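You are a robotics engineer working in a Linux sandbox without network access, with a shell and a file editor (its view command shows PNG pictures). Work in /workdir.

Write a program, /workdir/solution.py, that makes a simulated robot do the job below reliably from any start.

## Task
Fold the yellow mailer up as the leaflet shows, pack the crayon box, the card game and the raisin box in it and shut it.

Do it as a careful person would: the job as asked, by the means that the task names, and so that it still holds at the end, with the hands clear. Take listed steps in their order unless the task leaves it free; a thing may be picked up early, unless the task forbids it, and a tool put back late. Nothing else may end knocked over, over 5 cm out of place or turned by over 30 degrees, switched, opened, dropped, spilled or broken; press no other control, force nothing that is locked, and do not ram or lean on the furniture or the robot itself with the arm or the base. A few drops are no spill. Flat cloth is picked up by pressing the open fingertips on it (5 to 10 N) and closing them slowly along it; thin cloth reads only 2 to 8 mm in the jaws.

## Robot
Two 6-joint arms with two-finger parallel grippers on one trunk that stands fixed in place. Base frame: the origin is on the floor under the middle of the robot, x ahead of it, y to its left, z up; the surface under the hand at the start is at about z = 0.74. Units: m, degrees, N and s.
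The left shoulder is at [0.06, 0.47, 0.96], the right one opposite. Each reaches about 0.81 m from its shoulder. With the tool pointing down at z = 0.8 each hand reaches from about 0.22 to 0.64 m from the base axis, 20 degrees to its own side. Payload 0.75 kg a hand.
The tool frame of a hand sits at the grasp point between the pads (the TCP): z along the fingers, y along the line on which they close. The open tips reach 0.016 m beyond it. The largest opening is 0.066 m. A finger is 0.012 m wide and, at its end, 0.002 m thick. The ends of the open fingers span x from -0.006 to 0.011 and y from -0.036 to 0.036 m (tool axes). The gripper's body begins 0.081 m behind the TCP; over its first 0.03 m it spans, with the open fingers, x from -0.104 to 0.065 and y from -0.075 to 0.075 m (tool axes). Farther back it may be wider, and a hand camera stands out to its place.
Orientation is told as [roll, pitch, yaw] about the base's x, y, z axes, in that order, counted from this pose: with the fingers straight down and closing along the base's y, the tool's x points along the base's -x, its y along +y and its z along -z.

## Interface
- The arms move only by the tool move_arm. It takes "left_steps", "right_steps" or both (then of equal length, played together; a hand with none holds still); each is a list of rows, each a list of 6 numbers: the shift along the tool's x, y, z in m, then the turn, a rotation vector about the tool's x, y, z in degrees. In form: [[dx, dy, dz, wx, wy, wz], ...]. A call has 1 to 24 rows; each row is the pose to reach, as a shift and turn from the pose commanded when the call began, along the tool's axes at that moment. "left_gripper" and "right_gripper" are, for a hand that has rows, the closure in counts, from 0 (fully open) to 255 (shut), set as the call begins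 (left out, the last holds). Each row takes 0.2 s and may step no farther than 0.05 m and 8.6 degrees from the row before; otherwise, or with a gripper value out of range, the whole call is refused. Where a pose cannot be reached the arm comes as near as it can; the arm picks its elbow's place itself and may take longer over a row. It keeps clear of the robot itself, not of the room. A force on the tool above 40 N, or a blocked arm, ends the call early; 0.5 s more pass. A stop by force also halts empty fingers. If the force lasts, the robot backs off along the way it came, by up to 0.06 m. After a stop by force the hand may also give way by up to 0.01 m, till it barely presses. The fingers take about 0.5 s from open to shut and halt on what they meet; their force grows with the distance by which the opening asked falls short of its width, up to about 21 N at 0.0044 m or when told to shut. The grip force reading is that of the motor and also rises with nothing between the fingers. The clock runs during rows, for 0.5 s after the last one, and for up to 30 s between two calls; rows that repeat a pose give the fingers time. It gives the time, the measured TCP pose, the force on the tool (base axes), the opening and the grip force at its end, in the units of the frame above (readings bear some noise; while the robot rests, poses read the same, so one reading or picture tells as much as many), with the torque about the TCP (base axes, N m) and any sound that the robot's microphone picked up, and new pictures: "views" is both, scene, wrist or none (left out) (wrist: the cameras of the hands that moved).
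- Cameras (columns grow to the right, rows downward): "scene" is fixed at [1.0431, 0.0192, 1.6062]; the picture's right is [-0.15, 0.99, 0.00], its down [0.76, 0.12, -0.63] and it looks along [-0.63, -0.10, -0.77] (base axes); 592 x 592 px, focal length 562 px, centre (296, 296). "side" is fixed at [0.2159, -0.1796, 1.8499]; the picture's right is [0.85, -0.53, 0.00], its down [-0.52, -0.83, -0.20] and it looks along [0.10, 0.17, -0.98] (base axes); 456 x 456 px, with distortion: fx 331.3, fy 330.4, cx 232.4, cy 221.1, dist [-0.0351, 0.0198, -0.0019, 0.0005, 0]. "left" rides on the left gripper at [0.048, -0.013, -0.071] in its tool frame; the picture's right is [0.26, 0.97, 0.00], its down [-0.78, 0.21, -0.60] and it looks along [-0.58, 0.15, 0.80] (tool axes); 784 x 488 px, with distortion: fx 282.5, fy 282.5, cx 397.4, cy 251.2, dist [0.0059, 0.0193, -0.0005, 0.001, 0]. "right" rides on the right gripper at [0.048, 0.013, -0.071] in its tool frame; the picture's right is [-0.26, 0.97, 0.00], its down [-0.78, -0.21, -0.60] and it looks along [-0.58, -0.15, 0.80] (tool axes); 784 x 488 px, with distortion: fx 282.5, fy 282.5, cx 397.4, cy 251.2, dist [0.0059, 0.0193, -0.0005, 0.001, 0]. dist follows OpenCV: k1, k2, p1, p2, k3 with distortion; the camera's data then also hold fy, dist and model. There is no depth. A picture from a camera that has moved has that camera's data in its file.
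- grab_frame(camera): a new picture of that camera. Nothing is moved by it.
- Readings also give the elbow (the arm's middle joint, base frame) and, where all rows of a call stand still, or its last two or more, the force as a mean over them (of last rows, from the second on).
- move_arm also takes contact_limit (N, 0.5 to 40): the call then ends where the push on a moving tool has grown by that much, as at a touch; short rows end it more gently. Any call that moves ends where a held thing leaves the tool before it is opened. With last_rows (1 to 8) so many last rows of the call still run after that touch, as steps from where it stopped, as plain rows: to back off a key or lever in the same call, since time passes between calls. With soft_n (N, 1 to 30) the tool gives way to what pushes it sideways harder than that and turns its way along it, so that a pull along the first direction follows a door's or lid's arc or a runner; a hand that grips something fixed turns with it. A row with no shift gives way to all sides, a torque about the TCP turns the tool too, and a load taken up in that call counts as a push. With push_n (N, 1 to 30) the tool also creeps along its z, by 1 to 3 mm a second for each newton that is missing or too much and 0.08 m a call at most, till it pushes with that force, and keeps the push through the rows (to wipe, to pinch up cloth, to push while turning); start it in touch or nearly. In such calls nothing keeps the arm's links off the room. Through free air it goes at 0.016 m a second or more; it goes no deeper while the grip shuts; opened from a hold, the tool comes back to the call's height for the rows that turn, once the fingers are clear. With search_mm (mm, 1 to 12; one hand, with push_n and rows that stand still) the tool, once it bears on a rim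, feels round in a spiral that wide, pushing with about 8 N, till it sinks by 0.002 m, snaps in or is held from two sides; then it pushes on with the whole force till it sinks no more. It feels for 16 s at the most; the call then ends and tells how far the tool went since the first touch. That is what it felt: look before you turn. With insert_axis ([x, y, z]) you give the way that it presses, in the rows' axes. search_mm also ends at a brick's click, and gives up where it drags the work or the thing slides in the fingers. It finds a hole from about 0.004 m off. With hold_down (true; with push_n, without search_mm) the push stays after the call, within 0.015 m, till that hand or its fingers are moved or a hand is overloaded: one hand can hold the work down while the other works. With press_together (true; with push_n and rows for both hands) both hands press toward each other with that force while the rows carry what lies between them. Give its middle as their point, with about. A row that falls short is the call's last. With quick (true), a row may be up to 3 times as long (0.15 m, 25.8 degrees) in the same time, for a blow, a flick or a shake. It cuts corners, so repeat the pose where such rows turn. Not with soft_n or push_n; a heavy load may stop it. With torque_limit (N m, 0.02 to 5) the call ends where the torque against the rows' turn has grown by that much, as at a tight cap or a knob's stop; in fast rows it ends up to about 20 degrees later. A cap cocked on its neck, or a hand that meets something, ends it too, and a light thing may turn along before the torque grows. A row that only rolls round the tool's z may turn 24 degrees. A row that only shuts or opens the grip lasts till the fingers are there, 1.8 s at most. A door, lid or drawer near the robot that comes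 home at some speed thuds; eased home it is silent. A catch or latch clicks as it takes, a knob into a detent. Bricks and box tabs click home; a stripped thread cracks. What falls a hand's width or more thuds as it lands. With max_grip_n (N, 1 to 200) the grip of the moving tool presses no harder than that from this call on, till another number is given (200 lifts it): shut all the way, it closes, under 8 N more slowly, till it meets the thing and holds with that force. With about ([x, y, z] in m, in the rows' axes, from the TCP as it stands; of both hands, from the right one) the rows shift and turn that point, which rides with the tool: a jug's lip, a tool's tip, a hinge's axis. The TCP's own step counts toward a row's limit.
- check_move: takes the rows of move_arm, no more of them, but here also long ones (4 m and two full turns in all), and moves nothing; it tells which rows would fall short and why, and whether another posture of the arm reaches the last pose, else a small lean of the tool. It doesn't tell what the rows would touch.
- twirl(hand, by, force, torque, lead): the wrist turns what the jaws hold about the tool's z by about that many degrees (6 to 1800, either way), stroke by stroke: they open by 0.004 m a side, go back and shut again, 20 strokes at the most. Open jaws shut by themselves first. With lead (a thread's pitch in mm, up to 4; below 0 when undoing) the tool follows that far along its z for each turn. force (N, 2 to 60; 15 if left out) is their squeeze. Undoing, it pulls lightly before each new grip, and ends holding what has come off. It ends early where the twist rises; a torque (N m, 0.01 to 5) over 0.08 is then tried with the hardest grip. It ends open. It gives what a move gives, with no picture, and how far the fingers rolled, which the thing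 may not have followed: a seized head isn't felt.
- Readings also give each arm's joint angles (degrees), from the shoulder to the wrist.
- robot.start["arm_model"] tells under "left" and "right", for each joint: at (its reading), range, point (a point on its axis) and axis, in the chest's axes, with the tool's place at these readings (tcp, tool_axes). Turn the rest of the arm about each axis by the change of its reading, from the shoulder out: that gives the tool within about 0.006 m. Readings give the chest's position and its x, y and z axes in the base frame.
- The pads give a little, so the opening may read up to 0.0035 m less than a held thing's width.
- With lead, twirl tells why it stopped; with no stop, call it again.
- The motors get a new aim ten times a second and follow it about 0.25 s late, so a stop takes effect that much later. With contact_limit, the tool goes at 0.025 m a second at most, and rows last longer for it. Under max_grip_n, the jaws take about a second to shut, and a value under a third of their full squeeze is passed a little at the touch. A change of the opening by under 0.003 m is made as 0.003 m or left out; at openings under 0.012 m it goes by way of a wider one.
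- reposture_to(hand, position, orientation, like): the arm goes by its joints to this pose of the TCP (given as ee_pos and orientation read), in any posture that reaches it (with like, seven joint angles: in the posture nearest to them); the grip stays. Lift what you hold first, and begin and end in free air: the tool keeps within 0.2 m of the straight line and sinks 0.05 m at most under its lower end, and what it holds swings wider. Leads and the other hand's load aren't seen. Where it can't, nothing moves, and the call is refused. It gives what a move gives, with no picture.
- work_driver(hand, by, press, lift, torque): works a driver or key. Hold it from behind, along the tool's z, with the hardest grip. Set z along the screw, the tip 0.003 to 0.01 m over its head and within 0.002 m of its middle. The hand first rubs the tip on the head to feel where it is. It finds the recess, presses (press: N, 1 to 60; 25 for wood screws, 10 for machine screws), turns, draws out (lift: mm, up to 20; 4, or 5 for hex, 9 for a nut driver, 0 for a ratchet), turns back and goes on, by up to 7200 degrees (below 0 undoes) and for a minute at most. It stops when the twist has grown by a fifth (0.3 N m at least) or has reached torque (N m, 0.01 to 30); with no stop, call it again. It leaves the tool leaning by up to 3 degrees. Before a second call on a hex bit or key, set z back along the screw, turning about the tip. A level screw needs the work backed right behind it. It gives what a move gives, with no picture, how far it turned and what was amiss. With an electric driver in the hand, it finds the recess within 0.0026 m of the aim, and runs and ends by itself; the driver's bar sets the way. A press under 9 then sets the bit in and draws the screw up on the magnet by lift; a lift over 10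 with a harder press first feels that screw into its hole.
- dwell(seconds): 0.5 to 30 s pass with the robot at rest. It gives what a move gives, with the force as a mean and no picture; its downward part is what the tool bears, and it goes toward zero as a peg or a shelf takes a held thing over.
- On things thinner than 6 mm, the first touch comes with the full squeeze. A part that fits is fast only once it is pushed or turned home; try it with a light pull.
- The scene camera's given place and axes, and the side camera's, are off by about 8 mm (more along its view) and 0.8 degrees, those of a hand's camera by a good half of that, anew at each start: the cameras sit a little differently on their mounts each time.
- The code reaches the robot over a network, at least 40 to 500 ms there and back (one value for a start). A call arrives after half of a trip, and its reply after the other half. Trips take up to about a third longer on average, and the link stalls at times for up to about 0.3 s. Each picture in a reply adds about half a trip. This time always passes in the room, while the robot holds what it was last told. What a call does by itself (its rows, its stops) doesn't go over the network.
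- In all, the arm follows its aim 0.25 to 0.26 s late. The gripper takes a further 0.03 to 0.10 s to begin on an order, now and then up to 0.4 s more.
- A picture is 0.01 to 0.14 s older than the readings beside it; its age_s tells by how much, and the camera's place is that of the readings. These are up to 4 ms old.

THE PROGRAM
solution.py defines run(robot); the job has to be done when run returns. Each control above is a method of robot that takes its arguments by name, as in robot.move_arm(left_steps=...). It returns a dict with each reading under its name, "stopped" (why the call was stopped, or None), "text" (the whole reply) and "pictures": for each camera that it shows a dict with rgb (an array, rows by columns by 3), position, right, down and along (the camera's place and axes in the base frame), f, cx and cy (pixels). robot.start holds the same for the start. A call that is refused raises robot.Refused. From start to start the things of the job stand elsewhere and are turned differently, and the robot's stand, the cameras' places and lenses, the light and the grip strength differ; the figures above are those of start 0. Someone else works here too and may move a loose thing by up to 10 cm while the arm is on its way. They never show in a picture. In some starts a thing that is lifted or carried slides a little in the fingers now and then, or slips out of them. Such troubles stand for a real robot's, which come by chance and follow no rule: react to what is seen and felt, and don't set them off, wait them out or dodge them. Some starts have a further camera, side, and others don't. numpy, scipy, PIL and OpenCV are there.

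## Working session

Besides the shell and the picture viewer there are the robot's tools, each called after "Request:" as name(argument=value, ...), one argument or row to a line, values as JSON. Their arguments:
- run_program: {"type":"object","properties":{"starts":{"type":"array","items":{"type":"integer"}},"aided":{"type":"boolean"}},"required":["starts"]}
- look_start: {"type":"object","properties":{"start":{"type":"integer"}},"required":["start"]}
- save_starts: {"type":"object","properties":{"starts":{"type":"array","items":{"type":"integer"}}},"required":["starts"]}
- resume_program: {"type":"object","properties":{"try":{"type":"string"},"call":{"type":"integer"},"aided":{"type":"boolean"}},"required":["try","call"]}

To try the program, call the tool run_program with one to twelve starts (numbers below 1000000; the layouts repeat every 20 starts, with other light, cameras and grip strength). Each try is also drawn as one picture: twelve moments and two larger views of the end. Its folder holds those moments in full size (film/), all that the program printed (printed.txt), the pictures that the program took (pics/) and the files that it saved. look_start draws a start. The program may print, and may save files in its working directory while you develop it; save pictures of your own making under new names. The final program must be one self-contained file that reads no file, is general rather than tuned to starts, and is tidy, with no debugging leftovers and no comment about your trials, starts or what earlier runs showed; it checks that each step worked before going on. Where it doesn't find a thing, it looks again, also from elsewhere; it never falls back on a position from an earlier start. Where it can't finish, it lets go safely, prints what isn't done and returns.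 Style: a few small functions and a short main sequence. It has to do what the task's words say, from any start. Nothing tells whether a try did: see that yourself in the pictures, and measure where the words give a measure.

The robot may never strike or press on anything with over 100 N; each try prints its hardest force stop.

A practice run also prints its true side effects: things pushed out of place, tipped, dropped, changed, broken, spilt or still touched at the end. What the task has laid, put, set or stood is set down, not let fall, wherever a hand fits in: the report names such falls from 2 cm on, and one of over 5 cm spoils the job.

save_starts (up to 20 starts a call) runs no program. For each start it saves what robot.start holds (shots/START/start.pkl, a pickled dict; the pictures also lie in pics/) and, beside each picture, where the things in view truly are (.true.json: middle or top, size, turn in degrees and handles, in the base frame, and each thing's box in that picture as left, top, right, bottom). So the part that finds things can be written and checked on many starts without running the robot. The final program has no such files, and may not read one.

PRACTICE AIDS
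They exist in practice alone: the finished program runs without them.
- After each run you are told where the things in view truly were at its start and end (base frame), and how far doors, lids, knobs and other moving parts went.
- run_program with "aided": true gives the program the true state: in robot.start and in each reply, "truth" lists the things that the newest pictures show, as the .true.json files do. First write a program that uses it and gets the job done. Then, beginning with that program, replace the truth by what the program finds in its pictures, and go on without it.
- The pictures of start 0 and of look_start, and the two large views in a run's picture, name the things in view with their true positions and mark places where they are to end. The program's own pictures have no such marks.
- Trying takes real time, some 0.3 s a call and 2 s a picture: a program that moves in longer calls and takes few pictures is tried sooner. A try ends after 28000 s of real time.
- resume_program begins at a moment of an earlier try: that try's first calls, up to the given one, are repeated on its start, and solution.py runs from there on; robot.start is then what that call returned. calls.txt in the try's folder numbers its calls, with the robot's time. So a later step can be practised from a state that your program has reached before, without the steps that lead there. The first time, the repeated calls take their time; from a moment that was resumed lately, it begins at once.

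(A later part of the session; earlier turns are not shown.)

Request:
run_program(
  starts=[23,9,40,41,42,44,47,48],
  aided=true,
)

```text
start 23: the program ran to its end; ended at 1800 s after 690 calls; force stops 0; side effects: none; picture: runs/087_start23/film.png
truly, at the start (base frame, m): yellow mailer middle [0.31, -0.009, 0.741], turned -100.0 degrees; crayon box middle [0.559, 0.247, 0.748], turned -109.0 degrees; yellow mailer inside top [0.314, -0.009, 0.743], turned -100.0 degrees; card game middle [0.413, -0.28, 0.749], turned 49.0 degrees; raisin box middle [0.525, -0.274, 0.749], turned -29.0 degrees; yellow mailer left back ear middle [0.417, 0.095, 0.741], turned to 0.0 degrees (shut 90.0, open 0.0); yellow mailer left outer wall middle [0.332, 0.121, 0.741], turned to -0.0 degrees (shut 90.0, open 0.0); yellow mailer left wall top middle [0.338, 0.156, 0.741], turned to 0.0 degrees (shut 90.0, open 0.0); yellow mailer left inner wall middle [0.344, 0.191, 0.741], turned to 0.0 degrees (shut 90.0, open 0.0); yellow mailer left lid wing middle [0.503, 0.072, 0.741], turned to 0.0 degrees (shut 90.0, open 0.0); yellow mailer back wall middle [0.398, -0.023, 0.741], turned to -0.0 degrees (shut 90.0, open 0.0); yellow mailer left front ear middle [0.244, 0.124, 0.741], turned to -0.0 degrees (shut 90.0, open 0.0); yellow mailer lid middle [0.484, -0.038, 0.741], turned to -0.0 degrees (shut 90.0, open 0.0); yellow mailer front wall middle [0.223, 0.006, 0.741], turned to 0.0 degrees (shut 90.0, open 0.0); yellow mailer right wall top middle [0.283, -0.173, 0.741], turned to 0.0 degrees (shut 90.0, open 0.0); yellow mailer right inner wall middle [0.277, -0.208, 0.741], turned to 0.0 degrees (shut 90.0, open 0.0)
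truly, at the end (base frame, m): yellow mailer middle [0.448, -0.014, 0.741], turned -87.0 degrees; crayon box middle [0.439, 0.023, 0.751], turned -177.0 degrees; raisin box middle [0.445, -0.049, 0.77], turned -178.0 degrees; yellow mailer right wall top middle [0.452, -0.109, 0.807], turned to 82.2 degrees (shut 90.0, open 0.0); yellow mailer left wall top middle [0.443, 0.081, 0.807], turned to 81.4 degrees (shut 90.0, open 0.0); yellow mailer right lid wing middle [0.452, -0.098, 0.789], turned to 98.9 degrees (shut 90.0, open 0.0); yellow mailer right outer wall middle [0.452, -0.113, 0.774], turned to 89.6 degrees (shut 90.0, open 0.0); yellow mailer right inner wall middle [0.452, -0.106, 0.775], turned to 97.1 degrees (shut 90.0, open 0.0); yellow mailer left lid wing middle [0.444, 0.071, 0.789], turned to 94.6 degrees (shut 90.0, open 0.0); yellow mailer left outer wall middle [0.443, 0.084, 0.774], turned to 89.6 degrees (shut 90.0, open 0.0); yellow mailer left inner wall middle [0.444, 0.077, 0.776], turned to 97.9 degrees (shut 90.0, open 0.0); yellow mailer tuck flap middle [0.395, -0.017, 0.79], turned to 94.2 degrees (shut 90.0, open 0.0); yellow mailer front wall middle [0.391, -0.017, 0.774], turned to 89.3 degrees (shut 90.0, open 0.0); yellow mailer lid middle [0.451, -0.014, 0.813], turned to 84.4 degrees (shut 90.0, open 0.0); yellow mailer back wall middle [0.505, -0.012, 0.774], turned to 89.1 degrees (shut 90.0, open 0.0)
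truly, parts that move: yellow mailer left back ear turns from 90 (shut) to 0 (open) degrees: 0 at the start, 0 to 164.2 on the way, 89.5 at the end; yellow mailer left outer wall turns from 90 (shut) to 0 (open) degrees: -0 at the start, -0 to 90.4 on the way, 89.6 at the end; yellow mailer left wall top turns from 90 (shut) to 0 (open) degrees: 0 at the start, -4 to 111.9 on the way, 81.4 at the end; yellow mailer left inner wall turns from 90 (shut) to 0 (open) degrees: 0 at the start, 0 to 107.1 on the way, 97.9 at the end; yellow mailer left lid wing turns from 90 (shut) to 0 (open) degrees: 0 at the start, 0 to 158 on the way, 94.6 at the end; yellow mailer back wall turns from 90 (shut) to 0 (open) degrees: -0 at the start, -0 to 91.2 on the way, 89.1 at the end; yellow mailer left front ear turns from 90 (shut) to 0 (open) degrees: -0 at the start, -49.2 to 154 on the way, 89.5 at the end; yellow mailer lid turns from 90 (shut) to 0 (open) degrees: -0 at the start, -4.8 to 89 on the way, 84.4 at the end
shutting the lid: the lid does not go down
shutting the lid: the lid does not go down
shutting the lid: the lid does not go down
shutting the lid: the lid does not go down
Stopped, since shutting the lid did not work. Not done: shutting the mailer

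start 9: the program ran to its end; ended at 1834 s after 730 calls; force stops 0; side effects: none; picture: runs/087_start9/film.png
truly, at the start (base frame, m): yellow mailer middle [0.267, 0.078, 0.741], turned -91.0 degrees; crayon box middle [0.246, 0.414, 0.748], turned -144.0 degrees; yellow mailer inside top [0.271, 0.078, 0.743], turned -91.0 degrees; card game middle [0.313, -0.228, 0.749], turned -21.0 degrees; raisin box middle [0.448, -0.166, 0.749], turned 113.0 degrees; yellow mailer right inner wall middle [0.264, -0.124, 0.741], turned to 0.0 degrees (shut 90.0, open 0.0); yellow mailer right wall top middle [0.265, -0.089, 0.741], turned to 0.0 degrees (shut 90.0, open 0.0); yellow mailer right back ear middle [0.353, -0.043, 0.741], turned to 0.0 degrees (shut 90.0, open 0.0); yellow mailer right outer wall middle [0.265, -0.053, 0.741], turned to -0.0 degrees (shut 90.0, open 0.0); yellow mailer right lid wing middle [0.442, -0.035, 0.741], turned to 0.0 degrees (shut 90.0, open 0.0); yellow mailer right front ear middle [0.178, -0.041, 0.741], turned to -0.0 degrees (shut 90.0, open 0.0); yellow mailer left back ear middle [0.356, 0.197, 0.741], turned to 0.0 degrees (shut 90.0, open 0.0); yellow mailer left outer wall middle [0.269, 0.209, 0.741], turned to -0.0 degrees (shut 90.0, open 0.0); yellow mailer left lid wing middle [0.445, 0.187, 0.741], turned to 0.0 degrees (shut 90.0, open 0.0); yellow mailer left wall top middle [0.269, 0.245, 0.741], turned to 0.0 degrees (shut 90.0, open 0.0); yellow mailer back wall middle [0.356, 0.077, 0.741], turned to -0.0 degrees (shut 90.0, open 0.0)
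truly, at the end (base frame, m): yellow mailer middle [0.414, -0.001, 0.741], turned -87.0 degrees; yellow mailer left wall top middle [0.409, 0.094, 0.807], turned to 81.4 degrees (shut 90.0, open 0.0); yellow mailer right wall top middle [0.419, -0.096, 0.807], turned to 83.6 degrees (shut 90.0, open 0.0); yellow mailer left outer wall middle [0.409, 0.097, 0.774], turned to 89.6 degrees (shut 90.0, open 0.0); yellow mailer right outer wall middle [0.42, -0.099, 0.774], turned to 89.6 degrees (shut 90.0, open 0.0); yellow mailer left inner wall middle [0.409, 0.09, 0.776], turned to 97.9 degrees (shut 90.0, open 0.0); yellow mailer left lid wing middle [0.41, 0.084, 0.78], turned to 95.4 degrees (shut 90.0, open 0.0); yellow mailer right inner wall middle [0.419, -0.092, 0.775], turned to 95.7 degrees (shut 90.0, open 0.0); yellow mailer right lid wing middle [0.42, -0.086, 0.78], turned to 95.4 degrees (shut 90.0, open 0.0); yellow mailer front wall middle [0.357, -0.004, 0.774], turned to 89.2 degrees (shut 90.0, open 0.0); yellow mailer lid middle [0.414, -0.001, 0.804], turned to 91.2 degrees (shut 90.0, open 0.0); yellow mailer tuck flap middle [0.36, -0.004, 0.773], turned to 88.4 degrees (shut 90.0, open 0.0); yellow mailer back wall middle [0.47, 0.002, 0.774], turned to 91.2 degrees (shut 90.0, open 0.0)
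truly, parts that move: yellow mailer right inner wall turns from 90 (shut) to 0 (open) degrees: 0 at the start, 0 to 109.5 on the way, 95.7 at the end; yellow mailer right wall top turns from 90 (shut) to 0 (open) degrees: 0 at the start, -4 to 110.6 on the way, 83.6 at the end; yellow mailer right back ear turns from 90 (shut) to 0 (open) degrees: 0 at the start, 0 to 161.2 on the way, 89.5 at the end; yellow mailer right outer wall turns from 90 (shut) to 0 (open) degrees: -0 at the start, -0.2 to 90.4 on the way, 89.6 at the end; yellow mailer right lid wing turns from 90 (shut) to 0 (open) degrees: 0 at the start, 0 to 159.5 on the way, 95.4 at the end; yellow mailer right front ear turns from 90 (shut) to 0 (open) degrees: -0 at the start, -28 to 155 on the way, 89.5 at the end; yellow mailer left back ear turns from 90 (shut) to 0 (open) degrees: 0 at the start, 0 to 161.4 on the way, 89.5 at the end; yellow mailer left outer wall turns from 90 (shut) to 0 (open) degrees: -0 at the start, -0 to 90.4 on the way, 89.6 at the end
clearing the card game away: the card game is not where it was
clearing the card game away: stopped in row 3 (right hand): the held thing left the tool; the commanded pose is now the measured one
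The mailer is folded, packed and shut.

start 40: the program ran to its end; ended at 1737 s after 621 calls; force stops 0; side effects: none; picture: runs/087_start40/film.png
truly, at the start (base frame, m): yellow mailer middle [0.373, -0.103, 0.741], turned -65.0 degrees; crayon box middle [0.285, 0.28, 0.748], turned 108.0 degrees; yellow mailer inside top [0.377, -0.101, 0.743], turned -65.0 degrees; card game middle [0.255, -0.371, 0.749], turned 83.0 degrees; raisin box middle [0.454, -0.432, 0.749], turned 100.0 degrees; yellow mailer left outer wall middle [0.318, 0.016, 0.741], turned to -0.0 degrees (shut 90.0, open 0.0); yellow mailer left back ear middle [0.402, 0.043, 0.741], turned to 0.0 degrees (shut 90.0, open 0.0); yellow mailer left wall top middle [0.303, 0.048, 0.741], turned to 0.0 degrees (shut 90.0, open 0.0); yellow mailer left inner wall middle [0.288, 0.08, 0.741], turned to 0.0 degrees (shut 90.0, open 0.0); yellow mailer left front ear middle [0.243, -0.031, 0.741], turned to -0.0 degrees (shut 90.0, open 0.0); yellow mailer back wall middle [0.454, -0.065, 0.741], turned to -0.0 degrees (shut 90.0, open 0.0); yellow mailer front wall middle [0.293, -0.14, 0.741], turned to 0.0 degrees (shut 90.0, open 0.0); yellow mailer left lid wing middle [0.486, 0.073, 0.741], turned to 0.0 degrees (shut 90.0, open 0.0); yellow mailer lid middle [0.533, -0.028, 0.741], turned to -0.0 degrees (shut 90.0, open 0.0); yellow mailer right back ear middle [0.504, -0.174, 0.741], turned to 0.0 degrees (shut 90.0, open 0.0); yellow mailer right inner wall middle [0.459, -0.286, 0.741], turned to 0.0 degrees (shut 90.0, open 0.0)
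truly, at the end (base frame, m): yellow mailer middle [0.406, -0.001, 0.741], turned -90.0 degrees; yellow mailer right wall top middle [0.406, -0.096, 0.807], turned to 82.8 degrees (shut 90.0, open 0.0); yellow mailer left wall top middle [0.406, 0.095, 0.807], turned to 81.0 degrees (shut 90.0, open 0.0); yellow mailer right outer wall middle [0.406, -0.099, 0.774], turned to 89.6 degrees (shut 90.0, open 0.0); yellow mailer left outer wall middle [0.406, 0.098, 0.774], turned to 89.6 degrees (shut 90.0, open 0.0); yellow mailer right inner wall middle [0.406, -0.092, 0.775], turned to 96.5 degrees (shut 90.0, open 0.0); yellow mailer right lid wing middle [0.407, -0.084, 0.78], turned to 97.8 degrees (shut 90.0, open 0.0); yellow mailer left inner wall middle [0.406, 0.091, 0.776], turned to 98.3 degrees (shut 90.0, open 0.0); yellow mailer left lid wing middle [0.407, 0.083, 0.78], turned to 98.1 degrees (shut 90.0, open 0.0); yellow mailer lid middle [0.406, -0.001, 0.804], turned to 91.2 degrees (shut 90.0, open 0.0); yellow mailer front wall middle [0.349, -0.001, 0.774], turned to 89.2 degrees (shut 90.0, open 0.0); yellow mailer tuck flap middle [0.352, -0.001, 0.773], turned to 88.4 degrees (shut 90.0, open 0.0); yellow mailer back wall middle [0.462, -0.001, 0.774], turned to 91.2 degrees (shut 90.0, open 0.0)
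truly, parts that move: yellow mailer left outer wall turns from 90 (shut) to 0 (open) degrees: -0 at the start, -0 to 90.4 on the way, 89.6 at the end; yellow mailer left back ear turns from 90 (shut) to 0 (open) degrees: 0 at the start, 0 to 162.8 on the way, 89.5 at the end; yellow mailer left wall top turns from 90 (shut) to 0 (open) degrees: 0 at the start, -5.9 to 105.1 on the way, 81 at the end; yellow mailer left inner wall turns from 90 (shut) to 0 (open) degrees: 0 at the start, 0 to 110.2 on the way, 98.3 at the end; yellow mailer left front ear turns from 90 (shut) to 0 (open) degrees: -0 at the start, -54.2 to 153.9 on the way, 89.5 at the end; yellow mailer back wall turns from 90 (shut) to 0 (open) degrees: -0 at the start, -0.1 to 91.2 on the way, 91.2 at the end; yellow mailer front wall turns from 90 (shut) to 0 (open) degrees: 0 at the start, 0 to 153.6 on the way, 89.2 at the end; yellow mailer left lid wing turns from 90 (shut) to 0 (open) degrees: 0 at the start, 0 to 163.7 on the way, 98.1 at the end
The mailer is folded, packed and shut.

start 41: the program ran to its end; ended at 1900 s after 702 calls; force stops 2, the hardest at 50 N; side effects: none; picture: runs/087_start41/film.png
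truly, at the start (base frame, m): yellow mailer middle [0.297, -0.001, 0.741], turned -112.0 degrees; crayon box middle [0.231, 0.279, 0.748], turned 15.0 degrees; yellow mailer inside top [0.301, -0.003, 0.743], turned -112.0 degrees; card game middle [0.225, -0.329, 0.749], turned -58.0 degrees; raisin box middle [0.421, -0.37, 0.749], turned 61.0 degrees; yellow mailer right lid wing middle [0.419, -0.171, 0.741], turned to 0.0 degrees (shut 90.0, open 0.0); yellow mailer left front ear middle [0.262, 0.143, 0.741], turned to -0.0 degrees (shut 90.0, open 0.0); yellow mailer left outer wall middle [0.347, 0.12, 0.741], turned to -0.0 degrees (shut 90.0, open 0.0); yellow mailer front wall middle [0.215, 0.032, 0.741], turned to 0.0 degrees (shut 90.0, open 0.0); yellow mailer right back ear middle [0.333, -0.146, 0.741], turned to 0.0 degrees (shut 90.0, open 0.0); yellow mailer left wall top middle [0.361, 0.153, 0.741], turned to 0.0 degrees (shut 90.0, open 0.0); yellow mailer tuck flap middle [0.538, -0.1, 0.741], turned to -0.0 degrees (shut 90.0, open 0.0); yellow mailer left inner wall middle [0.374, 0.186, 0.741], turned to 0.0 degrees (shut 90.0, open 0.0); yellow mailer left back ear middle [0.424, 0.077, 0.741], turned to 0.0 degrees (shut 90.0, open 0.0); yellow mailer back wall middle [0.38, -0.035, 0.741], turned to -0.0 degrees (shut 90.0, open 0.0); yellow mailer lid middle [0.461, -0.068, 0.741], turned to -0.0 degrees (shut 90.0, open 0.0)
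truly, at the end (base frame, m): yellow mailer left wall top middle [0.318, 0.234, 0.807], turned to 81.2 degrees (shut 90.0, open 0.0); yellow mailer left lid wing middle [0.318, 0.223, 0.789], turned to 96.7 degrees (shut 90.0, open 0.0); yellow mailer lid middle [0.319, 0.138, 0.813], turned to 84.4 degrees (shut 90.0, open 0.0); yellow mailer left outer wall middle [0.318, 0.237, 0.774], turned to 89.6 degrees (shut 90.0, open 0.0); yellow mailer tuck flap middle [0.263, 0.14, 0.79], turned to 94.2 degrees (shut 90.0, open 0.0); yellow mailer front wall middle [0.259, 0.14, 0.774], turned to 89.3 degrees (shut 90.0, open 0.0); yellow mailer back wall middle [0.373, 0.137, 0.774], turned to 89.1 degrees (shut 90.0, open 0.0); yellow mailer right wall top middle [0.314, 0.043, 0.807], turned to 83.1 degrees (shut 90.0, open 0.0); yellow mailer right lid wing middle [0.314, 0.055, 0.789], turned to 97.7 degrees (shut 90.0, open 0.0); yellow mailer right outer wall middle [0.314, 0.04, 0.774], turned to 89.6 degrees (shut 90.0, open 0.0)
truly, parts that move: yellow mailer right lid wing turns from 90 (shut) to 0 (open) degrees: 0 at the start, 0 to 163 on the way, 97.7 at the end; yellow mailer left front ear turns from 90 (shut) to 0 (open) degrees: -0 at the start, -43.1 to 153.9 on the way, 89.5 at the end; yellow mailer left outer wall turns from 90 (shut) to 0 (open) degrees: -0 at the start, -0 to 90.4 on the way, 89.6 at the end; yellow mailer front wall turns from 90 (shut) to 0 (open) degrees: 0 at the start, 0 to 150.6 on the way, 89.3 at the end; yellow mailer right back ear turns from 90 (shut) to 0 (open) degrees: 0 at the start, 0 to 163.9 on the way, 89.5 at the end; yellow mailer left wall top turns from 90 (shut) to 0 (open) degrees: 0 at the start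, -5.8 to 112.5 on the way, 81.2 at the end; yellow mailer tuck flap turns from 90 (shut) to 0 (open) degrees: -0 at the start, -0.2 to 115.3 on the way, 94.2 at the end; yellow mailer left inner wall turns from 90 (shut) to 0 (open) degrees: 0 at the start, 0 to 107.2 on the way, 98.1 at the end
shutting the lid: a move fell short
shutting the lid: the lid does not go down
shutting the lid: a move fell short
shutting the lid: stopped in row 1 (left hand): the force on the tool passed its limit at 50 N (the readings are from after the stop); the commanded pose is now the measured one
Stopped, since shutting the lid did not work. Not done: shutting the mailer

start 42: the program ran to its end; ended at 1800 s after 643 calls; force stops 0; side effects: none; picture: runs/087_start42/film.png
truly, at the start (base frame, m): yellow mailer middle [0.303, 0.027, 0.741], turned -87.0 degrees; crayon box middle [0.398, 0.423, 0.748], turned 151.0 degrees; yellow mailer inside top [0.307, 0.027, 0.743], turned -87.0 degrees; card game middle [0.283, -0.342, 0.749], turned 83.0 degrees; raisin box middle [0.567, -0.177, 0.749], turned -57.0 degrees; yellow mailer left outer wall middle [0.295, 0.157, 0.741], turned to -0.0 degrees (shut 90.0, open 0.0); yellow mailer right wall top middle [0.313, -0.14, 0.741], turned to 0.0 degrees (shut 90.0, open 0.0); yellow mailer right inner wall middle [0.315, -0.175, 0.741], turned to 0.0 degrees (shut 90.0, open 0.0); yellow mailer right outer wall middle [0.31, -0.104, 0.741], turned to -0.0 degrees (shut 90.0, open 0.0); yellow mailer left back ear middle [0.384, 0.151, 0.741], turned to 0.0 degrees (shut 90.0, open 0.0); yellow mailer left wall top middle [0.293, 0.193, 0.741], turned to 0.0 degrees (shut 90.0, open 0.0);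 yellow mailer left inner wall middle [0.291, 0.228, 0.741], turned to 0.0 degrees (shut 90.0, open 0.0); yellow mailer right back ear middle [0.397, -0.088, 0.741], turned to 0.0 degrees (shut 90.0, open 0.0); yellow mailer right front ear middle [0.222, -0.098, 0.741], turned to -0.0 degrees (shut 90.0, open 0.0); yellow mailer left front ear middle [0.209, 0.141, 0.741], turned to -0.0 degrees (shut 90.0, open 0.0); yellow mailer back wall middle [0.392, 0.032, 0.741], turned to -0.0 degrees (shut 90.0, open 0.0)
truly, at the end (base frame, m): yellow mailer middle [0.42, -0.006, 0.741], turned -88.0 degrees; yellow mailer left wall top middle [0.417, 0.09, 0.807], turned to 81.1 degrees (shut 90.0, open 0.0); yellow mailer right wall top middle [0.424, -0.101, 0.807], turned to 84.4 degrees (shut 90.0, open 0.0); yellow mailer left outer wall middle [0.417, 0.093, 0.774], turned to 89.6 degrees (shut 90.0, open 0.0); yellow mailer left inner wall middle [0.417, 0.086, 0.776], turned to 98.2 degrees (shut 90.0, open 0.0); yellow mailer right outer wall middle [0.424, -0.104, 0.774], turned to 89.6 degrees (shut 90.0, open 0.0); yellow mailer left lid wing middle [0.418, 0.079, 0.78], turned to 96.5 degrees (shut 90.0, open 0.0); yellow mailer right inner wall middle [0.424, -0.097, 0.775], turned to 94.9 degrees (shut 90.0, open 0.0); yellow mailer right lid wing middle [0.424, -0.09, 0.78], turned to 97.0 degrees (shut 90.0, open 0.0); yellow mailer front wall middle [0.363, -0.008, 0.774], turned to 89.2 degrees (shut 90.0, open 0.0); yellow mailer lid middle [0.421, -0.006, 0.804], turned to 91.2 degrees (shut 90.0, open 0.0); yellow mailer back wall middle [0.476, -0.004, 0.774], turned to 91.2 degrees (shut 90.0, open 0.0)
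truly, parts that move: yellow mailer left outer wall turns from 90 (shut) to 0 (open) degrees: -0 at the start, -0 to 90.4 on the way, 89.6 at the end; yellow mailer right wall top turns from 90 (shut) to 0 (open) degrees: 0 at the start, -4.7 to 110.9 on the way, 84.4 at the end; yellow mailer right inner wall turns from 90 (shut) to 0 (open) degrees: 0 at the start, 0 to 111.3 on the way, 94.9 at the end; yellow mailer right outer wall turns from 90 (shut) to 0 (open) degrees: -0 at the start, -0.6 to 90.4 on the way, 89.6 at the end; yellow mailer left back ear turns from 90 (shut) to 0 (open) degrees: 0 at the start, 0 to 164.1 on the way, 89.5 at the end; yellow mailer left wall top turns from 90 (shut) to 0 (open) degrees: 0 at the start, -3.4 to 108.6 on the way, 81.1 at the end; yellow mailer left inner wall turns from 90 (shut) to 0 (open) degrees: 0 at the start, 0 to 106 on the way, 98.2 at the end; yellow mailer right back ear turns from 90 (shut) to 0 (open) degrees: 0 at the start, 0 to 164.6 on the way, 89.5 at the end
The mailer is folded, packed and shut.

start 44: the program ran to its end; ended at 1756 s after 646 calls; force stops 1, the hardest at 40 N; side effects: none; picture: runs/087_start44/film.png
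truly, at the start (base frame, m): yellow mailer middle [0.267, 0.053, 0.741], turned -87.0 degrees; crayon box middle [0.384, 0.382, 0.748], turned 67.0 degrees; yellow mailer inside top [0.271, 0.053, 0.743], turned -87.0 degrees; card game middle [0.338, -0.318, 0.749], turned -125.0 degrees; raisin box middle [0.435, -0.309, 0.749], turned -94.0 degrees; yellow mailer right inner wall middle [0.277, -0.149, 0.741], turned to 0.0 degrees (shut 90.0, open 0.0); yellow mailer right wall top middle [0.276, -0.114, 0.741], turned to 0.0 degrees (shut 90.0, open 0.0); yellow mailer right back ear middle [0.361, -0.063, 0.741], turned to 0.0 degrees (shut 90.0, open 0.0); yellow mailer right outer wall middle [0.274, -0.078, 0.741], turned to -0.0 degrees (shut 90.0, open 0.0); yellow mailer right lid wing middle [0.449, -0.049, 0.741], turned to 0.0 degrees (shut 90.0, open 0.0); yellow mailer left back ear middle [0.349, 0.177, 0.741], turned to 0.0 degrees (shut 90.0, open 0.0); yellow mailer back wall middle [0.356, 0.057, 0.741], turned to -0.0 degrees (shut 90.0, open 0.0); yellow mailer left outer wall middle [0.261, 0.184, 0.741], turned to -0.0 degrees (shut 90.0, open 0.0); yellow mailer left lid wing middle [0.438, 0.172, 0.741], turned to 0.0 degrees (shut 90.0, open 0.0); yellow mailer left wall top middle [0.259, 0.219, 0.741], turned to 0.0 degrees (shut 90.0, open 0.0); yellow mailer lid middle [0.444, 0.062, 0.741], turned to -0.0 degrees (shut 90.0, open 0.0)
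truly, at the end (base frame, m): yellow mailer middle [0.42, -0.004, 0.741], turned -90.0 degrees; yellow mailer right wall top middle [0.42, -0.099, 0.807], turned to 84.5 degrees (shut 90.0, open 0.0); yellow mailer left wall top middle [0.419, 0.091, 0.807], turned to 80.3 degrees (shut 90.0, open 0.0); yellow mailer right outer wall middle [0.42, -0.102, 0.774], turned to 89.6 degrees (shut 90.0, open 0.0); yellow mailer left outer wall middle [0.419, 0.095, 0.774], turned to 89.7 degrees (shut 90.0, open 0.0); yellow mailer right inner wall middle [0.42, -0.095, 0.775], turned to 94.8 degrees (shut 90.0, open 0.0); yellow mailer right lid wing middle [0.421, -0.087, 0.78], turned to 98.5 degrees (shut 90.0, open 0.0); yellow mailer left inner wall middle [0.419, 0.087, 0.776], turned to 98.9 degrees (shut 90.0, open 0.0); yellow mailer left lid wing middle [0.421, 0.08, 0.78], turned to 96.3 degrees (shut 90.0, open 0.0); yellow mailer front wall middle [0.363, -0.004, 0.774], turned to 89.3 degrees (shut 90.0, open 0.0); yellow mailer lid middle [0.42, -0.004, 0.804], turned to 91.3 degrees (shut 90.0, open 0.0); yellow mailer back wall middle [0.476, -0.004, 0.774], turned to 91.1 degrees (shut 90.0, open 0.0)
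truly, parts that move: yellow mailer right inner wall turns from 90 (shut) to 0 (open) degrees: 0 at the start, 0 to 106.8 on the way, 94.8 at the end; yellow mailer right wall top turns from 90 (shut) to 0 (open) degrees: 0 at the start, -5.1 to 108.8 on the way, 84.5 at the end; yellow mailer right back ear turns from 90 (shut) to 0 (open) degrees: 0 at the start, 0 to 162.1 on the way, 89.5 at the end; yellow mailer right outer wall turns from 90 (shut) to 0 (open) degrees: -0 at the start, -1.9 to 90.4 on the way, 89.6 at the end; yellow mailer right lid wing turns from 90 (shut) to 0 (open) degrees: 0 at the start, 0 to 164.4 on the way, 98.5 at the end; yellow mailer left back ear turns from 90 (shut) to 0 (open) degrees: 0 at the start, 0 to 162.4 on the way, 89.5 at the end; yellow mailer back wall turns from 90 (shut) to 0 (open) degrees: -0 at the start, -0 to 91.2 on the way, 91.1 at the end; yellow mailer left outer wall turns from 90 (shut) to 0 (open) degrees: -0 at the start, -0 to 90.4 on the way, 89.7 at the end
folding the front: stopped in row 6 (left hand): the force on the tool passed its limit at 40 N (the readings are from after the stop); the commanded pose is now the measured one
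The mailer is folded, packed and shut.

start 47: the program ran to its end; ended at 1895 s after 702 calls; force stops 0; side effects: none; picture: runs/087_start47/film.png
truly, at the start (base frame, m): yellow mailer middle [0.323, -0.015, 0.741], turned -64.0 degrees; crayon box middle [0.55, 0.311, 0.748], turned -83.0 degrees; yellow mailer inside top [0.326, -0.013, 0.743], turned -64.0 degrees; card game middle [0.479, -0.306, 0.749], turned -117.0 degrees; raisin box middle [0.337, -0.317, 0.749], turned 166.0 degrees; yellow mailer right inner wall middle [0.41, -0.197, 0.741], turned to 0.0 degrees (shut 90.0, open 0.0); yellow mailer right wall top middle [0.395, -0.165, 0.741], turned to 0.0 degrees (shut 90.0, open 0.0); yellow mailer left back ear middle [0.35, 0.131, 0.741], turned to 0.0 degrees (shut 90.0, open 0.0); yellow mailer right outer wall middle [0.38, -0.133, 0.741], turned to -0.0 degrees (shut 90.0, open 0.0); yellow mailer back wall middle [0.403, 0.024, 0.741], turned to -0.0 degrees (shut 90.0, open 0.0); yellow mailer left outer wall middle [0.266, 0.103, 0.741], turned to -0.0 degrees (shut 90.0, open 0.0); yellow mailer right front ear middle [0.296, -0.161, 0.741], turned to -0.0 degrees (shut 90.0, open 0.0); yellow mailer left wall top middle [0.25, 0.135, 0.741], turned to 0.0 degrees (shut 90.0, open 0.0); yellow mailer left lid wing middle [0.434, 0.162, 0.741], turned to 0.0 degrees (shut 90.0, open 0.0); yellow mailer lid middle [0.482, 0.062, 0.741], turned to -0.0 degrees (shut 90.0, open 0.0); yellow mailer left inner wall middle [0.235, 0.167, 0.741], turned to 0.0 degrees (shut 90.0, open 0.0)
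truly, at the end (base frame, m): yellow mailer middle [0.403, -0.015, 0.741], turned -92.0 degrees; yellow mailer right wall top middle [0.399, -0.11, 0.807], turned to 82.3 degrees (shut 90.0, open 0.0); yellow mailer left wall top middle [0.407, 0.08, 0.807], turned to 81.4 degrees (shut 90.0, open 0.0); yellow mailer right outer wall middle [0.399, -0.113, 0.774], turned to 89.6 degrees (shut 90.0, open 0.0); yellow mailer right inner wall middle [0.399, -0.106, 0.775], turned to 97.0 degrees (shut 90.0, open 0.0); yellow mailer right lid wing middle [0.401, -0.099, 0.78], turned to 97.1 degrees (shut 90.0, open 0.0); yellow mailer left outer wall middle [0.407, 0.084, 0.774], turned to 89.6 degrees (shut 90.0, open 0.0); yellow mailer left inner wall middle [0.406, 0.077, 0.776], turned to 97.9 degrees (shut 90.0, open 0.0); yellow mailer left lid wing middle [0.407, 0.07, 0.78], turned to 95.5 degrees (shut 90.0, open 0.0); yellow mailer lid middle [0.403, -0.015, 0.804], turned to 91.2 degrees (shut 90.0, open 0.0); yellow mailer front wall middle [0.346, -0.012, 0.774], turned to 89.2 degrees (shut 90.0, open 0.0); yellow mailer tuck flap middle [0.349, -0.013, 0.773], turned to 88.4 degrees (shut 90.0, open 0.0); yellow mailer back wall middle [0.459, -0.017, 0.774], turned to 91.2 degrees (shut 90.0, open 0.0)
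truly, parts that move: yellow mailer right inner wall turns from 90 (shut) to 0 (open) degrees: 0 at the start, -0.1 to 106.2 on the way, 97 at the end; yellow mailer right wall top turns from 90 (shut) to 0 (open) degrees: 0 at the start, -3 to 109.9 on the way, 82.3 at the end; yellow mailer left back ear turns from 90 (shut) to 0 (open) degrees: 0 at the start, 0 to 165.9 on the way, 89.5 at the end; yellow mailer right outer wall turns from 90 (shut) to 0 (open) degrees: -0 at the start, -0.7 to 90.4 on the way, 89.6 at the end; yellow mailer back wall turns from 90 (shut) to 0 (open) degrees: -0 at the start, -0 to 91.2 on the way, 91.2 at the end; yellow mailer left outer wall turns from 90 (shut) to 0 (open) degrees: -0 at the start, -0 to 90.4 on the way, 89.6 at the end; yellow mailer right front ear turns from 90 (shut) to 0 (open) degrees: -0 at the start, -50.8 to 155.3 on the way, 89.5 at the end; yellow mailer left wall top turns from 90 (shut) to 0 (open) degrees: 0 at the start, -2.6 to 110.1 on the way, 81.4 at the end
The mailer is folded, packed and shut.

start 48: the program ran to its end; ended at 1653 s after 647 calls; force stops 0; side effects: none; picture: runs/087_start48/film.png
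truly, at the start (base frame, m): yellow mailer middle [0.323, -0.035, 0.741], turned -111.0 degrees; crayon box middle [0.41, 0.299, 0.748], turned -139.0 degrees; yellow mailer inside top [0.327, -0.036, 0.743], turned -111.0 degrees; card game middle [0.43, -0.316, 0.749], turned -33.0 degrees; raisin box middle [0.517, -0.446, 0.749], turned -147.0 degrees; yellow mailer right back ear middle [0.362, -0.178, 0.741], turned to 0.0 degrees (shut 90.0, open 0.0); yellow mailer left front ear middle [0.285, 0.109, 0.741], turned to -0.0 degrees (shut 90.0, open 0.0); yellow mailer front wall middle [0.241, -0.003, 0.741], turned to 0.0 degrees (shut 90.0, open 0.0); yellow mailer right wall top middle [0.263, -0.19, 0.741], turned to 0.0 degrees (shut 90.0, open 0.0); yellow mailer left outer wall middle [0.371, 0.088, 0.741], turned to -0.0 degrees (shut 90.0, open 0.0); yellow mailer right lid wing middle [0.448, -0.202, 0.741], turned to 0.0 degrees (shut 90.0, open 0.0); yellow mailer right outer wall middle [0.276, -0.157, 0.741], turned to -0.0 degrees (shut 90.0, open 0.0); yellow mailer right inner wall middle [0.251, -0.223, 0.741], turned to 0.0 degrees (shut 90.0, open 0.0); yellow mailer left wall top middle [0.383, 0.121, 0.741], turned to 0.0 degrees (shut 90.0, open 0.0); yellow mailer left inner wall middle [0.396, 0.154, 0.741], turned to 0.0 degrees (shut 90.0, open 0.0); yellow mailer back wall middle [0.407, -0.067, 0.741], turned to -0.0 degrees (shut 90.0, open 0.0)
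truly, at the end (base frame, m): yellow mailer middle [0.421, -0.002, 0.741], turned -87.0 degrees; yellow mailer left wall top middle [0.417, 0.093, 0.807], turned to 80.8 degrees (shut 90.0, open 0.0); yellow mailer right wall top middle [0.425, -0.097, 0.807], turned to 83.3 degrees (shut 90.0, open 0.0); yellow mailer left outer wall middle [0.417, 0.097, 0.774], turned to 89.6 degrees (shut 90.0, open 0.0); yellow mailer left inner wall middle [0.417, 0.09, 0.776], turned to 98.5 degrees (shut 90.0, open 0.0); yellow mailer left lid wing middle [0.418, 0.083, 0.78], turned to 96.3 degrees (shut 90.0, open 0.0); yellow mailer right outer wall middle [0.426, -0.1, 0.774], turned to 89.6 degrees (shut 90.0, open 0.0); yellow mailer right inner wall middle [0.425, -0.093, 0.775], turned to 96.0 degrees (shut 90.0, open 0.0); yellow mailer right lid wing middle [0.426, -0.085, 0.78], turned to 97.8 degrees (shut 90.0, open 0.0); yellow mailer lid middle [0.421, -0.002, 0.804], turned to 91.2 degrees (shut 90.0, open 0.0); yellow mailer front wall middle [0.364, -0.004, 0.774], turned to 89.2 degrees (shut 90.0, open 0.0); yellow mailer tuck flap middle [0.367, -0.004, 0.773], turned to 88.4 degrees (shut 90.0, open 0.0); yellow mailer back wall middle [0.477, 0.001, 0.774], turned to 91.2 degrees (shut 90.0, open 0.0)
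truly, parts that move: yellow mailer right back ear turns from 90 (shut) to 0 (open) degrees: 0 at the start, 0 to 164.1 on the way, 89.5 at the end; yellow mailer left front ear turns from 90 (shut) to 0 (open) degrees: -0 at the start, -46.6 to 154.8 on the way, 89.5 at the end; yellow mailer front wall turns from 90 (shut) to 0 (open) degrees: 0 at the start, 0 to 151.5 on the way, 89.2 at the end; yellow mailer right wall top turns from 90 (shut) to 0 (open) degrees: 0 at the start, -5 to 107.7 on the way, 83.3 at the end; yellow mailer left outer wall turns from 90 (shut) to 0 (open) degrees: -0 at the start, -0 to 90.4 on the way, 89.6 at the end; yellow mailer right lid wing turns from 90 (shut) to 0 (open) degrees: 0 at the start, -0.1 to 163.1 on the way, 97.8 at the end; yellow mailer right outer wall turns from 90 (shut) to 0 (open) degrees: -0 at the start, -0.1 to 90.3 on the way, 89.6 at the end; yellow mailer right inner wall turns from 90 (shut) to 0 (open) degrees: 0 at the start, 0 to 107 on the way, 96 at the end
packing the raisin box: the raisin box is not where it was
The mailer is folded, packed and shut.
```

```bash
cd /workdir/src; cat > cart.py <<'EOF'
# where the cartons lie in the tray, call by call
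import sys,re,glob,numpy as np
for run in sys.argv[1:]:
  for f in sorted(glob.glob('/workdir/runs/%s*/trace.txt'%run.replace('_','_start'))):
    box=None; C={}; last={}; out=[]
    for l in open(f):
        if ' look' in l[:12] or 'survey' in l[:12] or '|' not in l: continue
        m=re.search(r'@(-?\d+),(-?\d+),(-?\d+),t(\d+)',l)
        if m: box=[int(x) for x in m.groups()]
        for m in re.finditer(r'(cray|card|rais)\[(-?\d+), (-?\d+), (\d+)\],(-?[\d.]+),t(\d+)',l):
            x,y,z,yaw,t=[float(a) for a in m.groups()[1:]]; a=np.radians(box[2]); dx,dy=x-box[0],y-box[1]
            u,v=dx*np.cos(a)+dy*np.sin(a),-dx*np.sin(a)+dy*np.cos(a); p=np.array([u,v,z-740,(yaw-box[2])%180-90,t])
            if abs(u)<100 and abs(v)<60 and z<800 and (m[1] not in last or abs(p-last[m[1]]).max()>2.5):
                last[m[1]]=p; out.append('%s %s %s%s'%(l.split()[0],l.split()[1].split('<')[0],m[1],p.round().astype(int).tolist()))
    print(f.split('/')[3],' | '.join(out).replace(', ',','))
EOF
python cart.py 087 086_18 086_19 086_25
```

```text
087_start23 519 set_down:2 cray[-37,1,12,1,0] | 538 set_down:2 card[36,5,12,-1,0] | 558 set_down:2 rais[33,5,30,0,1] | 574 crease_tuck:9 cray[-37,-5,14,0,3] | 574 crease_tuck:9 card[35,0,15,-1,3] | 574 crease_tuck:9 rais[33,-2,33,-1,3] | 578 crease_tuck:12 cray[-37,-5,11,1,0] | 578 crease_tuck:12 card[35,1,12,-1,0] | 578 crease_tuck:12 rais[33,0,30,0,0] | 595 crease_wing:15 cray[-38,-6,14,1,2] | 597 crease_wing:15 cray[-37,-6,11,1,0] | 623 crease_wing:15 cray[-38,-6,14,0,2] | 627 crease_wing:15 cray[-38,-5,11,0,0] | 651 press_on:4 card[37,-2,12,-2,0] | 653 press_on:4 rais[35,-3,30,-1,0] | 685 press_on:4 cray[-34,-5,11,1,0] | 686 shut_lid:23 cray[-33,0,11,0,0] | 686 shut_lid:23 rais[39,2,30,-1,0]
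087_start40 479 set_down:2 cray[-34,2,11,0,0] | 498 set_down:2 card[34,5,13,0,1] | 518 set_down:2 rais[33,3,30,0,0] | 534 crease_tuck:9 cray[-35,-2,13,0,2] | 534 crease_tuck:9 card[33,2,14,0,2] | 534 crease_tuck:9 rais[33,0,32,0,2] | 612 press_on:4 cray[-34,-4,11,0,0] | 613 press_on:4 card[34,-1,12,-1,0]
087_start41 499 set_down:2 cray[-37,2,11,0,0] | 529 set_down:2 card[34,1,28,-1,1] | 530 set_down:3 card[34,1,12,-1,0] | 562 set_down:2 rais[-32,5,29,0,0] | 578 crease_tuck:9 cray[-37,-4,13,0,1] | 578 crease_tuck:9 card[34,-5,13,-1,1] | 578 crease_tuck:9 rais[-32,-2,30,0,1] | 653 press_on:4 cray[-37,-7,11,1,0] | 653 press_on:4 rais[-32,-5,29,0,0] | 656 press_on:4 card[36,-8,12,-1,0] | 683 shut_lid:23 rais[-34,-8,29,0,0]
087_start42 489 set_down:2 cray[-35,1,12,1,0] | 520 set_down:2 card[35,3,12,0,0] | 540 set_down:2 rais[35,2,30,0,1] | 556 crease_tuck:9 cray[-35,-3,12,1,1] | 556 crease_tuck:9 card[35,-1,13,0,1] | 556 crease_tuck:9 rais[35,-3,31,0,1]
087_start44 490 set_down:2 cray[-34,4,12,1,1] | 521 set_down:2 card[35,3,12,0,0] | 543 set_down:2 rais[34,3,30,0,0] | 559 crease_tuck:9 cray[-35,-3,13,1,2] | 559 crease_tuck:9 card[34,-2,14,0,2] | 559 crease_tuck:9 rais[33,-4,32,0,2] | 638 press_on:4 card[36,-5,12,0,0]
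087_start47 557 set_down:2 cray[-34,5,11,1,0] | 579 set_down:2 card[34,4,12,1,0] | 599 set_down:2 rais[33,6,30,1,0] | 615 crease_tuck:9 cray[-35,2,14,0,2] | 615 crease_tuck:9 card[33,0,14,0,2] | 615 crease_tuck:9 rais[33,1,32,0,2] | 619 crease_tuck:12 cray[-35,1,11,0,0] | 636 crease_wing:15 cray[-36,1,14,0,2] | 639 crease_wing:15 cray[-36,1,11,0,0] | 664 crease_wing:15 cray[-35,1,14,0,2] | 667 crease_wing:15 cray[-35,2,11,0,0] | 698 withdraw:10 cray[-36,0,11,0,0]
087_start48 493 set_down:2 cray[-34,2,12,0,0] | 513 set_down:2 card[34,4,12,0,0] | 543 set_down:2 rais[35,5,31,0,1] | 559 crease_tuck:9 cray[-34,-3,13,-1,2] | 559 crease_tuck:9 card[34,-2,14,0,2] | 559 crease_tuck:9 rais[36,-1,32,0,2] | 635 press_on:4 card[34,-5,12,-1,0] | 637 press_on:4 rais[37,-4,30,-1,0] | 639 press_on:4 cray[-33,-6,11,0,0]
087_start9 586 set_down:2 cray[-34,2,15,0,1] | 587 set_down:3 cray[-34,2,11,0,0] | 605 set_down:2 card[36,8,13,0,0] | 627 set_down:2 rais[35,5,32,0,1] | 643 crease_tuck:9 cray[-35,-2,14,0,2] | 643 crease_tuck:9 card[35,3,15,-1,2] | 643 crease_tuck:9 rais[34,-3,32,-1,2] | 647 crease_tuck:12 cray[-34,-3,11,-1,0] | 647 crease_tuck:12 card[35,2,12,-1,0]
086_start18 498 set_down:2 cray[-34,5,13,0,1] | 524 set_down:2 card[34,5,14,0,1] | 544 set_down:2 rais[34,2,32,1,1] | 560 crease_tuck:9 cray[-34,1,14,0,2] | 560 crease_tuck:9 card[33,-1,14,0,2] | 560 crease_tuck:9 rais[34,-4,32,0,2] | 564 crease_tuck:12 cray[-33,2,11,0,0] | 634 press_on:4 card[36,-1,12,-1,0] | 636 press_on:4 rais[37,-3,30,0,0]
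086_start19 533 set_down:2 cray[-32,4,12,1,0] | 552 set_down:2 card[33,4,15,0,0] | 553 set_down:3 card[33,4,12,0,0] | 571 set_down:2 rais[32,2,30,0,0] | 587 crease_tuck:9 card[33,1,12,-1,0] | 587 crease_tuck:9 rais[31,-2,30,-1,0] | 588 crease_tuck:9 cray[-32,0,11,0,0]
086_start25 500 set_down:2 cray[-35,1,11,0,0] | 519 set_down:2 card[35,7,12,0,0] | 539 set_down:2 rais[36,4,30,0,0] | 555 crease_tuck:9 cray[-36,-2,13,0,2] | 555 crease_tuck:9 card[34,2,14,0,2] | 555 crease_tuck:9 rais[35,-2,32,0,2] | 641 press_on:4 card[36,-1,12,-1,0] | 641 press_on:4 rais[36,-5,30,-1,0] | 642 press_on:4 cray[-35,-6,11,0,0]
```

```bash
cd /workdir/src; ./tr 087_41 646 703 170; ./tr 087_23 646 675 150
```

```text
646 press_on:4 l[3,-2,-4] | lid=0 tuck=71 
647 press_on:4 l[3,-2,-6] | back=91 lid=7 tuck=83 
648 press_on:4 l[4,0,-1] | lid=10 tuck=98 
649 press_on:4 l[3,-1,0] | lid=13 tuck=114 
650 press_on:4 l[2,2,1] | lid=26 tuck=115 @405,-17,-90 cray[401, 20, 751],0.0,t0 card[400, -52, 752],179.0,t0 rais[403, 15, 769],0.0,t0 
651 press_on:4 l[3,0,0] | front=90 lid=45 tuck=111 @409,-17,-90 cray[404, 21, 751],0.0,t0 card[403, -51, 752],179.0,t0 rais[406, 16, 769],0.0,t0 
651 STOP press_on:4 stopped in row 5 (left hand): the held thing left the tool; the commanded pose is now the measured one []
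652 press_on:4 l[2,1,2] | lid=43 tuck=110 @410,-18,-90 cray[404, 19, 751],0.0,t0 card[403, -53, 752],179.0,t0 rais[406, 14, 769],0.0,t0 
653 press_on:4 l[0,4,6] | lid=49 @412,-20,-90 cray[405, 17, 751],1.0,t0 card[405, -55, 752],179.0,t0 rais[407, 12, 769],0.0,t0 
654 press_on:4 l[-1,3,7] | lid=55 tuck=109 cray[406, 17, 751],1.0 card[405, -56, 752],179.0,t0 
655 press_on:4 l[-2,4,7] | lid=61 tuck=106 @415,-21,-90 cray[408, 16, 751],1.0,t0 card[408, -57, 752],179.0,t0 rais[410, 11, 769],0.0,t0 
656 press_on:4 l[-3,3,9] | front=89 lid=66 tuck=105 @417,-21,-90 cray[409, 16, 751],0.0,t0 card[409, -57, 752],179.0,t0 rais[411, 11, 769],0.0,t0 
657 press_on:4 l[-2,-1,5] | lid=72 tuck=103 @413,-19,-89 cray[405, 18, 751],1.0,t0 card[406, -55, 752],179.0,t0 rais[407, 13, 769],1.0,t0 
658 press_on:4 l[0,-2,3] | lid=82 tuck=97 @411,-17,-89 cray[403, 20, 751],1.0,t0 card[404, -53, 752],179.0,t0 rais[405, 15, 769],1.0,t0 
659 press_on:4 l[-1,1,13] | back=90 lid=84 tuck=95 @412,-19,-89 cray[405, 19, 751],1.0,t0 card[405, -55, 752],179.0,t0 rais[406, 14, 769],1.0,t0 
660 shut_lid:23 l[-3,0,14]w65.5 | @419,-21,-90 cray[412, 17, 751],0.0,t0 card[411, -57, 752],178.0,t0 rais[413, 12, 769],0.0,t0 
660 STOP shut_lid:23 None ["left hand out of reach, approached as far as the arm can: row 1 (row 1: the arm can't take that pose from this posture; short by 0.0 m and 3.0
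660 MISHAP a move fell short ['shut_lid', 'jaws', 'jaws', 'play']
661 withdraw:10 l[3,-4,-20] | @416,-14,-91 cray[410, 24, 751],-1.0,t0 card[408, -50, 752],178.0,t0 rais[411, 19, 769],-1.0,t0 
663 renew_command:4 l[0,0,2]
664 renew_command:4 r[-1,-2,0]
667 look front=90(89) back=90(90) lid=84(84) tuck=87(95) @411,-13,-90.4 (416,-14,-91)
667 shutting the lid t=1836
670 press_on:4 l[0,0,0] | @417,-15,-91 card[409, -51, 752],178.0,t0 rais[411, 18, 769],-1.0,t0 
671 press_on:4 l[-1,4,12] | back=89 lid=85 tuck=94 @419,-17,-90 card[411, -53, 752],178.0,t0 rais[413, 16, 769],0.0,t0 
672 press_on:4 l[-1,3,11] | lid=84 
673 shut_lid:23 l[-1,1,11]w65.0 | back=85 lid=88 tuck=90 @421,-18,-90 card[413, -55, 752],178.0,t0 rais[415, 15, 769],-1.0,t0 
673 MISHAP the lid does not go down ['shut_lid']
674 withdraw:10 l[-4,0,-1] | back=89 lid=84 tuck=94 @423,-19,-91 card[415, -55, 752],178.0,t0 rais[417, 14, 769],-1.0,t0 
677 look front=90(89) back=90(89) lid=84(84) tuck=86(94) @418,-18,-90.5 (423,-19,-91)
677 shutting the lid t=1856
680 press_on:4 l[3,0,0] | @423,-20,-91 card[415, -56, 752],178.0,t0 
681 press_on:4 l[2,4,12] | back=88 lid=85 tuck=93 @424,-21,-91 card[416, -57, 752],178.0,t0 rais[418, 12, 769],-1.0,t0 
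682 press_on:4 l[3,4,11]
683 shut_lid:23 l[1,3,13]w65.4 | tuck=94 @432,-24,-92 card[423, -60, 752],176.0,t0 rais[425, 10, 769],-2.0,t0 
683 STOP shut_lid:23 None ["left hand out of reach, approached as far as the arm can: row 1 (row 1: the arm can't take that pose from this posture; short by 0.0 m and 6.0
683 MISHAP a move fell short ['shut_lid', 'jaws', 'jaws', 'play']
684 withdraw:10 l[7,-3,-31] | back=90 lid=83 tuck=96 @307,149,-93 card[297, 113, 752],176.0,t0 rais[300, 183, 769],-2.0,t0 
685 withdraw:10 l[-11,6,-33] | back=88 lid=86 tuck=92 @310,144,-93 card[300, 108, 752],175.0,t0 rais[303, 178, 769],-3.0,t0 
685 STOP withdraw:10 stopped in row 3 (left hand): the force on the tool passed its limit at 47 N (the readings are from after the stop); the commanded pose is now the me
686 renew_command:4 l[-2,2,3] | back=89 lid=84 tuck=94 
687 renew_command:4 r[0,0,0]
690 look front=90(89) back=90(89) lid=88(84) tuck=86(94) @304,100,-92.3 (310,144,-93)
690 shutting the lid t=1880
693 press_on:4 l[1,0,0]
694 press_on:4 l[-2,6,12] | lid=85 
695 press_on:4 l[-2,6,11]
696 shut_lid:23 l[-2,3,12]w65.5 | back=87 lid=87 tuck=92 
696 STOP shut_lid:23 stopped in row 1 (left hand): the force on the tool passed its limit at 50 N (the readings are from after the stop); the commanded pose is now the me
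696 MISHAP stopped in row 1 (left hand): the force on the tool passed its limit at 50 N (the readings are from after the stop); the commanded pose is now the measured one
697 withdraw:10 l[-3,0,6] | back=89 lid=84 tuck=94 
698 renew_command:4 l[-2,2,6]
699 renew_command:4 r[-1,0,4]
702 look front=90(89) back=90(89) lid=85(84) tuck=86(94) @311,138,-90.8 (310,144,-93)
702 FAILURE shutting the lid did not work
702 end t=1899 real=2571 cpu=89
646 press_on:4 l[1,-2,0] | lid=13 tuck=114 
647 press_on:4 l[0,3,3] | lid=24 tuck=115 @419,-2,-87 card[420, -38, 752],-178.0,t0 rais[420, -35, 770],-178.0,t0 
648 press_on:4 l[1,3,3] | lid=38 cray[412, 35, 751],-177.0 card[420, -38, 752],-179.0,t0 
649 press_on:4 l[2,2,2] | lid=49 @421,-1,-87 cray[413, 37, 751],-176.0,t0 card[422, -36, 752],-178.0,t0 rais[421, -34, 770],-178.0,t0 
650 press_on:4 l[1,2,0] | lid=57 tuck=113 cray[413, 36, 751],-176.0 card[422, -37, 752],-178.0,t0 
651 press_on:4 l[0,2,1] | lid=64 tuck=109 @424,-1,-87 cray[415, 35, 751],-177.0,t0 card[424, -38, 752],-179.0,t0 rais[424, -35, 770],-178.0,t0 
652 press_on:4 l[0,2,2] | lid=65 tuck=108 @425,-2,-87 cray[416, 35, 751],-176.0,t0 card[425, -38, 752],-179.0,t0 rais[425, -36, 770],-178.0,t0 
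653 press_on:4 l[-1,4,3] | lid=68 tuck=104 @425,0,-87 cray[416, 37, 751],-176.0,t0 card[425, -37, 752],-179.0,t0 rais[424, -35, 770],-178.0,t0 
653 STOP press_on:4 stopped in row 3 (left hand): the held thing left the tool; the commanded pose is now the measured one []
654 press_on:4 l[-2,1,5] | lid=70 @423,1,-87 cray[414, 38, 751],-176.0,t0 card[423, -36, 752],-178.0,t0 rais[423, -34, 770],-178.0,t0 
655 press_on:4 l[2,0,1] | lid=82 tuck=97 @421,3,-87 cray[412, 40, 751],-176.0,t0 card[422, -34, 752],-178.0,t0 rais[421, -31, 770],-178.0,t0 
656 press_on:4 l[0,5,12] | back=90 lid=84 tuck=95 @423,1,-86 cray[414, 38, 751],-175.0,t0 card[424, -36, 752],-178.0,t0 rais[424, -33, 770],-177.0,t0 
657 shut_lid:23 l[-1,2,13]w65.1 | back=89 lid=85 tuck=94 @429,-1,-87 cray[420, 36, 751],-176.0,t0 card[429, -38, 752],-178.0,t0 rais[429, -35, 770],-1
657 MISHAP the lid does not go down ['shut_lid']
658 withdraw:10 l[-2,2,6] | lid=84 card[430, -38, 752],-178.0 
659 renew_command:4 l[0,2,5]
662 look front=90(89) back=90(89) lid=95(84) tuck=82(94) @425,-1,-86.7 (429,-1,-87)
662 shutting the lid t=1745
665 press_on:4 l[1,1,0] | @430,-2,-87 cray[421, 35, 751],-176.0,t0 rais[430, -37, 770],-178.0,t0 
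666 press_on:4 l[-1,6,12] | lid=85 @432,-4,-87 cray[423, 33, 751],-176.0,t0 rais[432, -39, 770],-178.0,t0 
667 press_on:4 l[0,6,11]
668 shut_lid:23 l[-1,3,11]w64.3 | back=85 lid=89 tuck=89 @434,-5,-87 cray[425, 32, 751],-176.0,t0 rais[433, -40, 770],-179.0,t0 
668 MISHAP the lid does not go down ['shut_lid']
669 withdraw:10 l[-2,2,2] | back=89 lid=84 tuck=94 
672 look front=90(89) back=90(89) lid=84(84) tuck=86(94) @430,-6,-87.2 (434,-5,-87)
672 shutting the lid t=1764
675 press_on:4 l[2,0,0] | @434,-6,-87 cray[425, 31, 751],-176.0,t0 rais[434, -41, 770],-179.0,t0 
```

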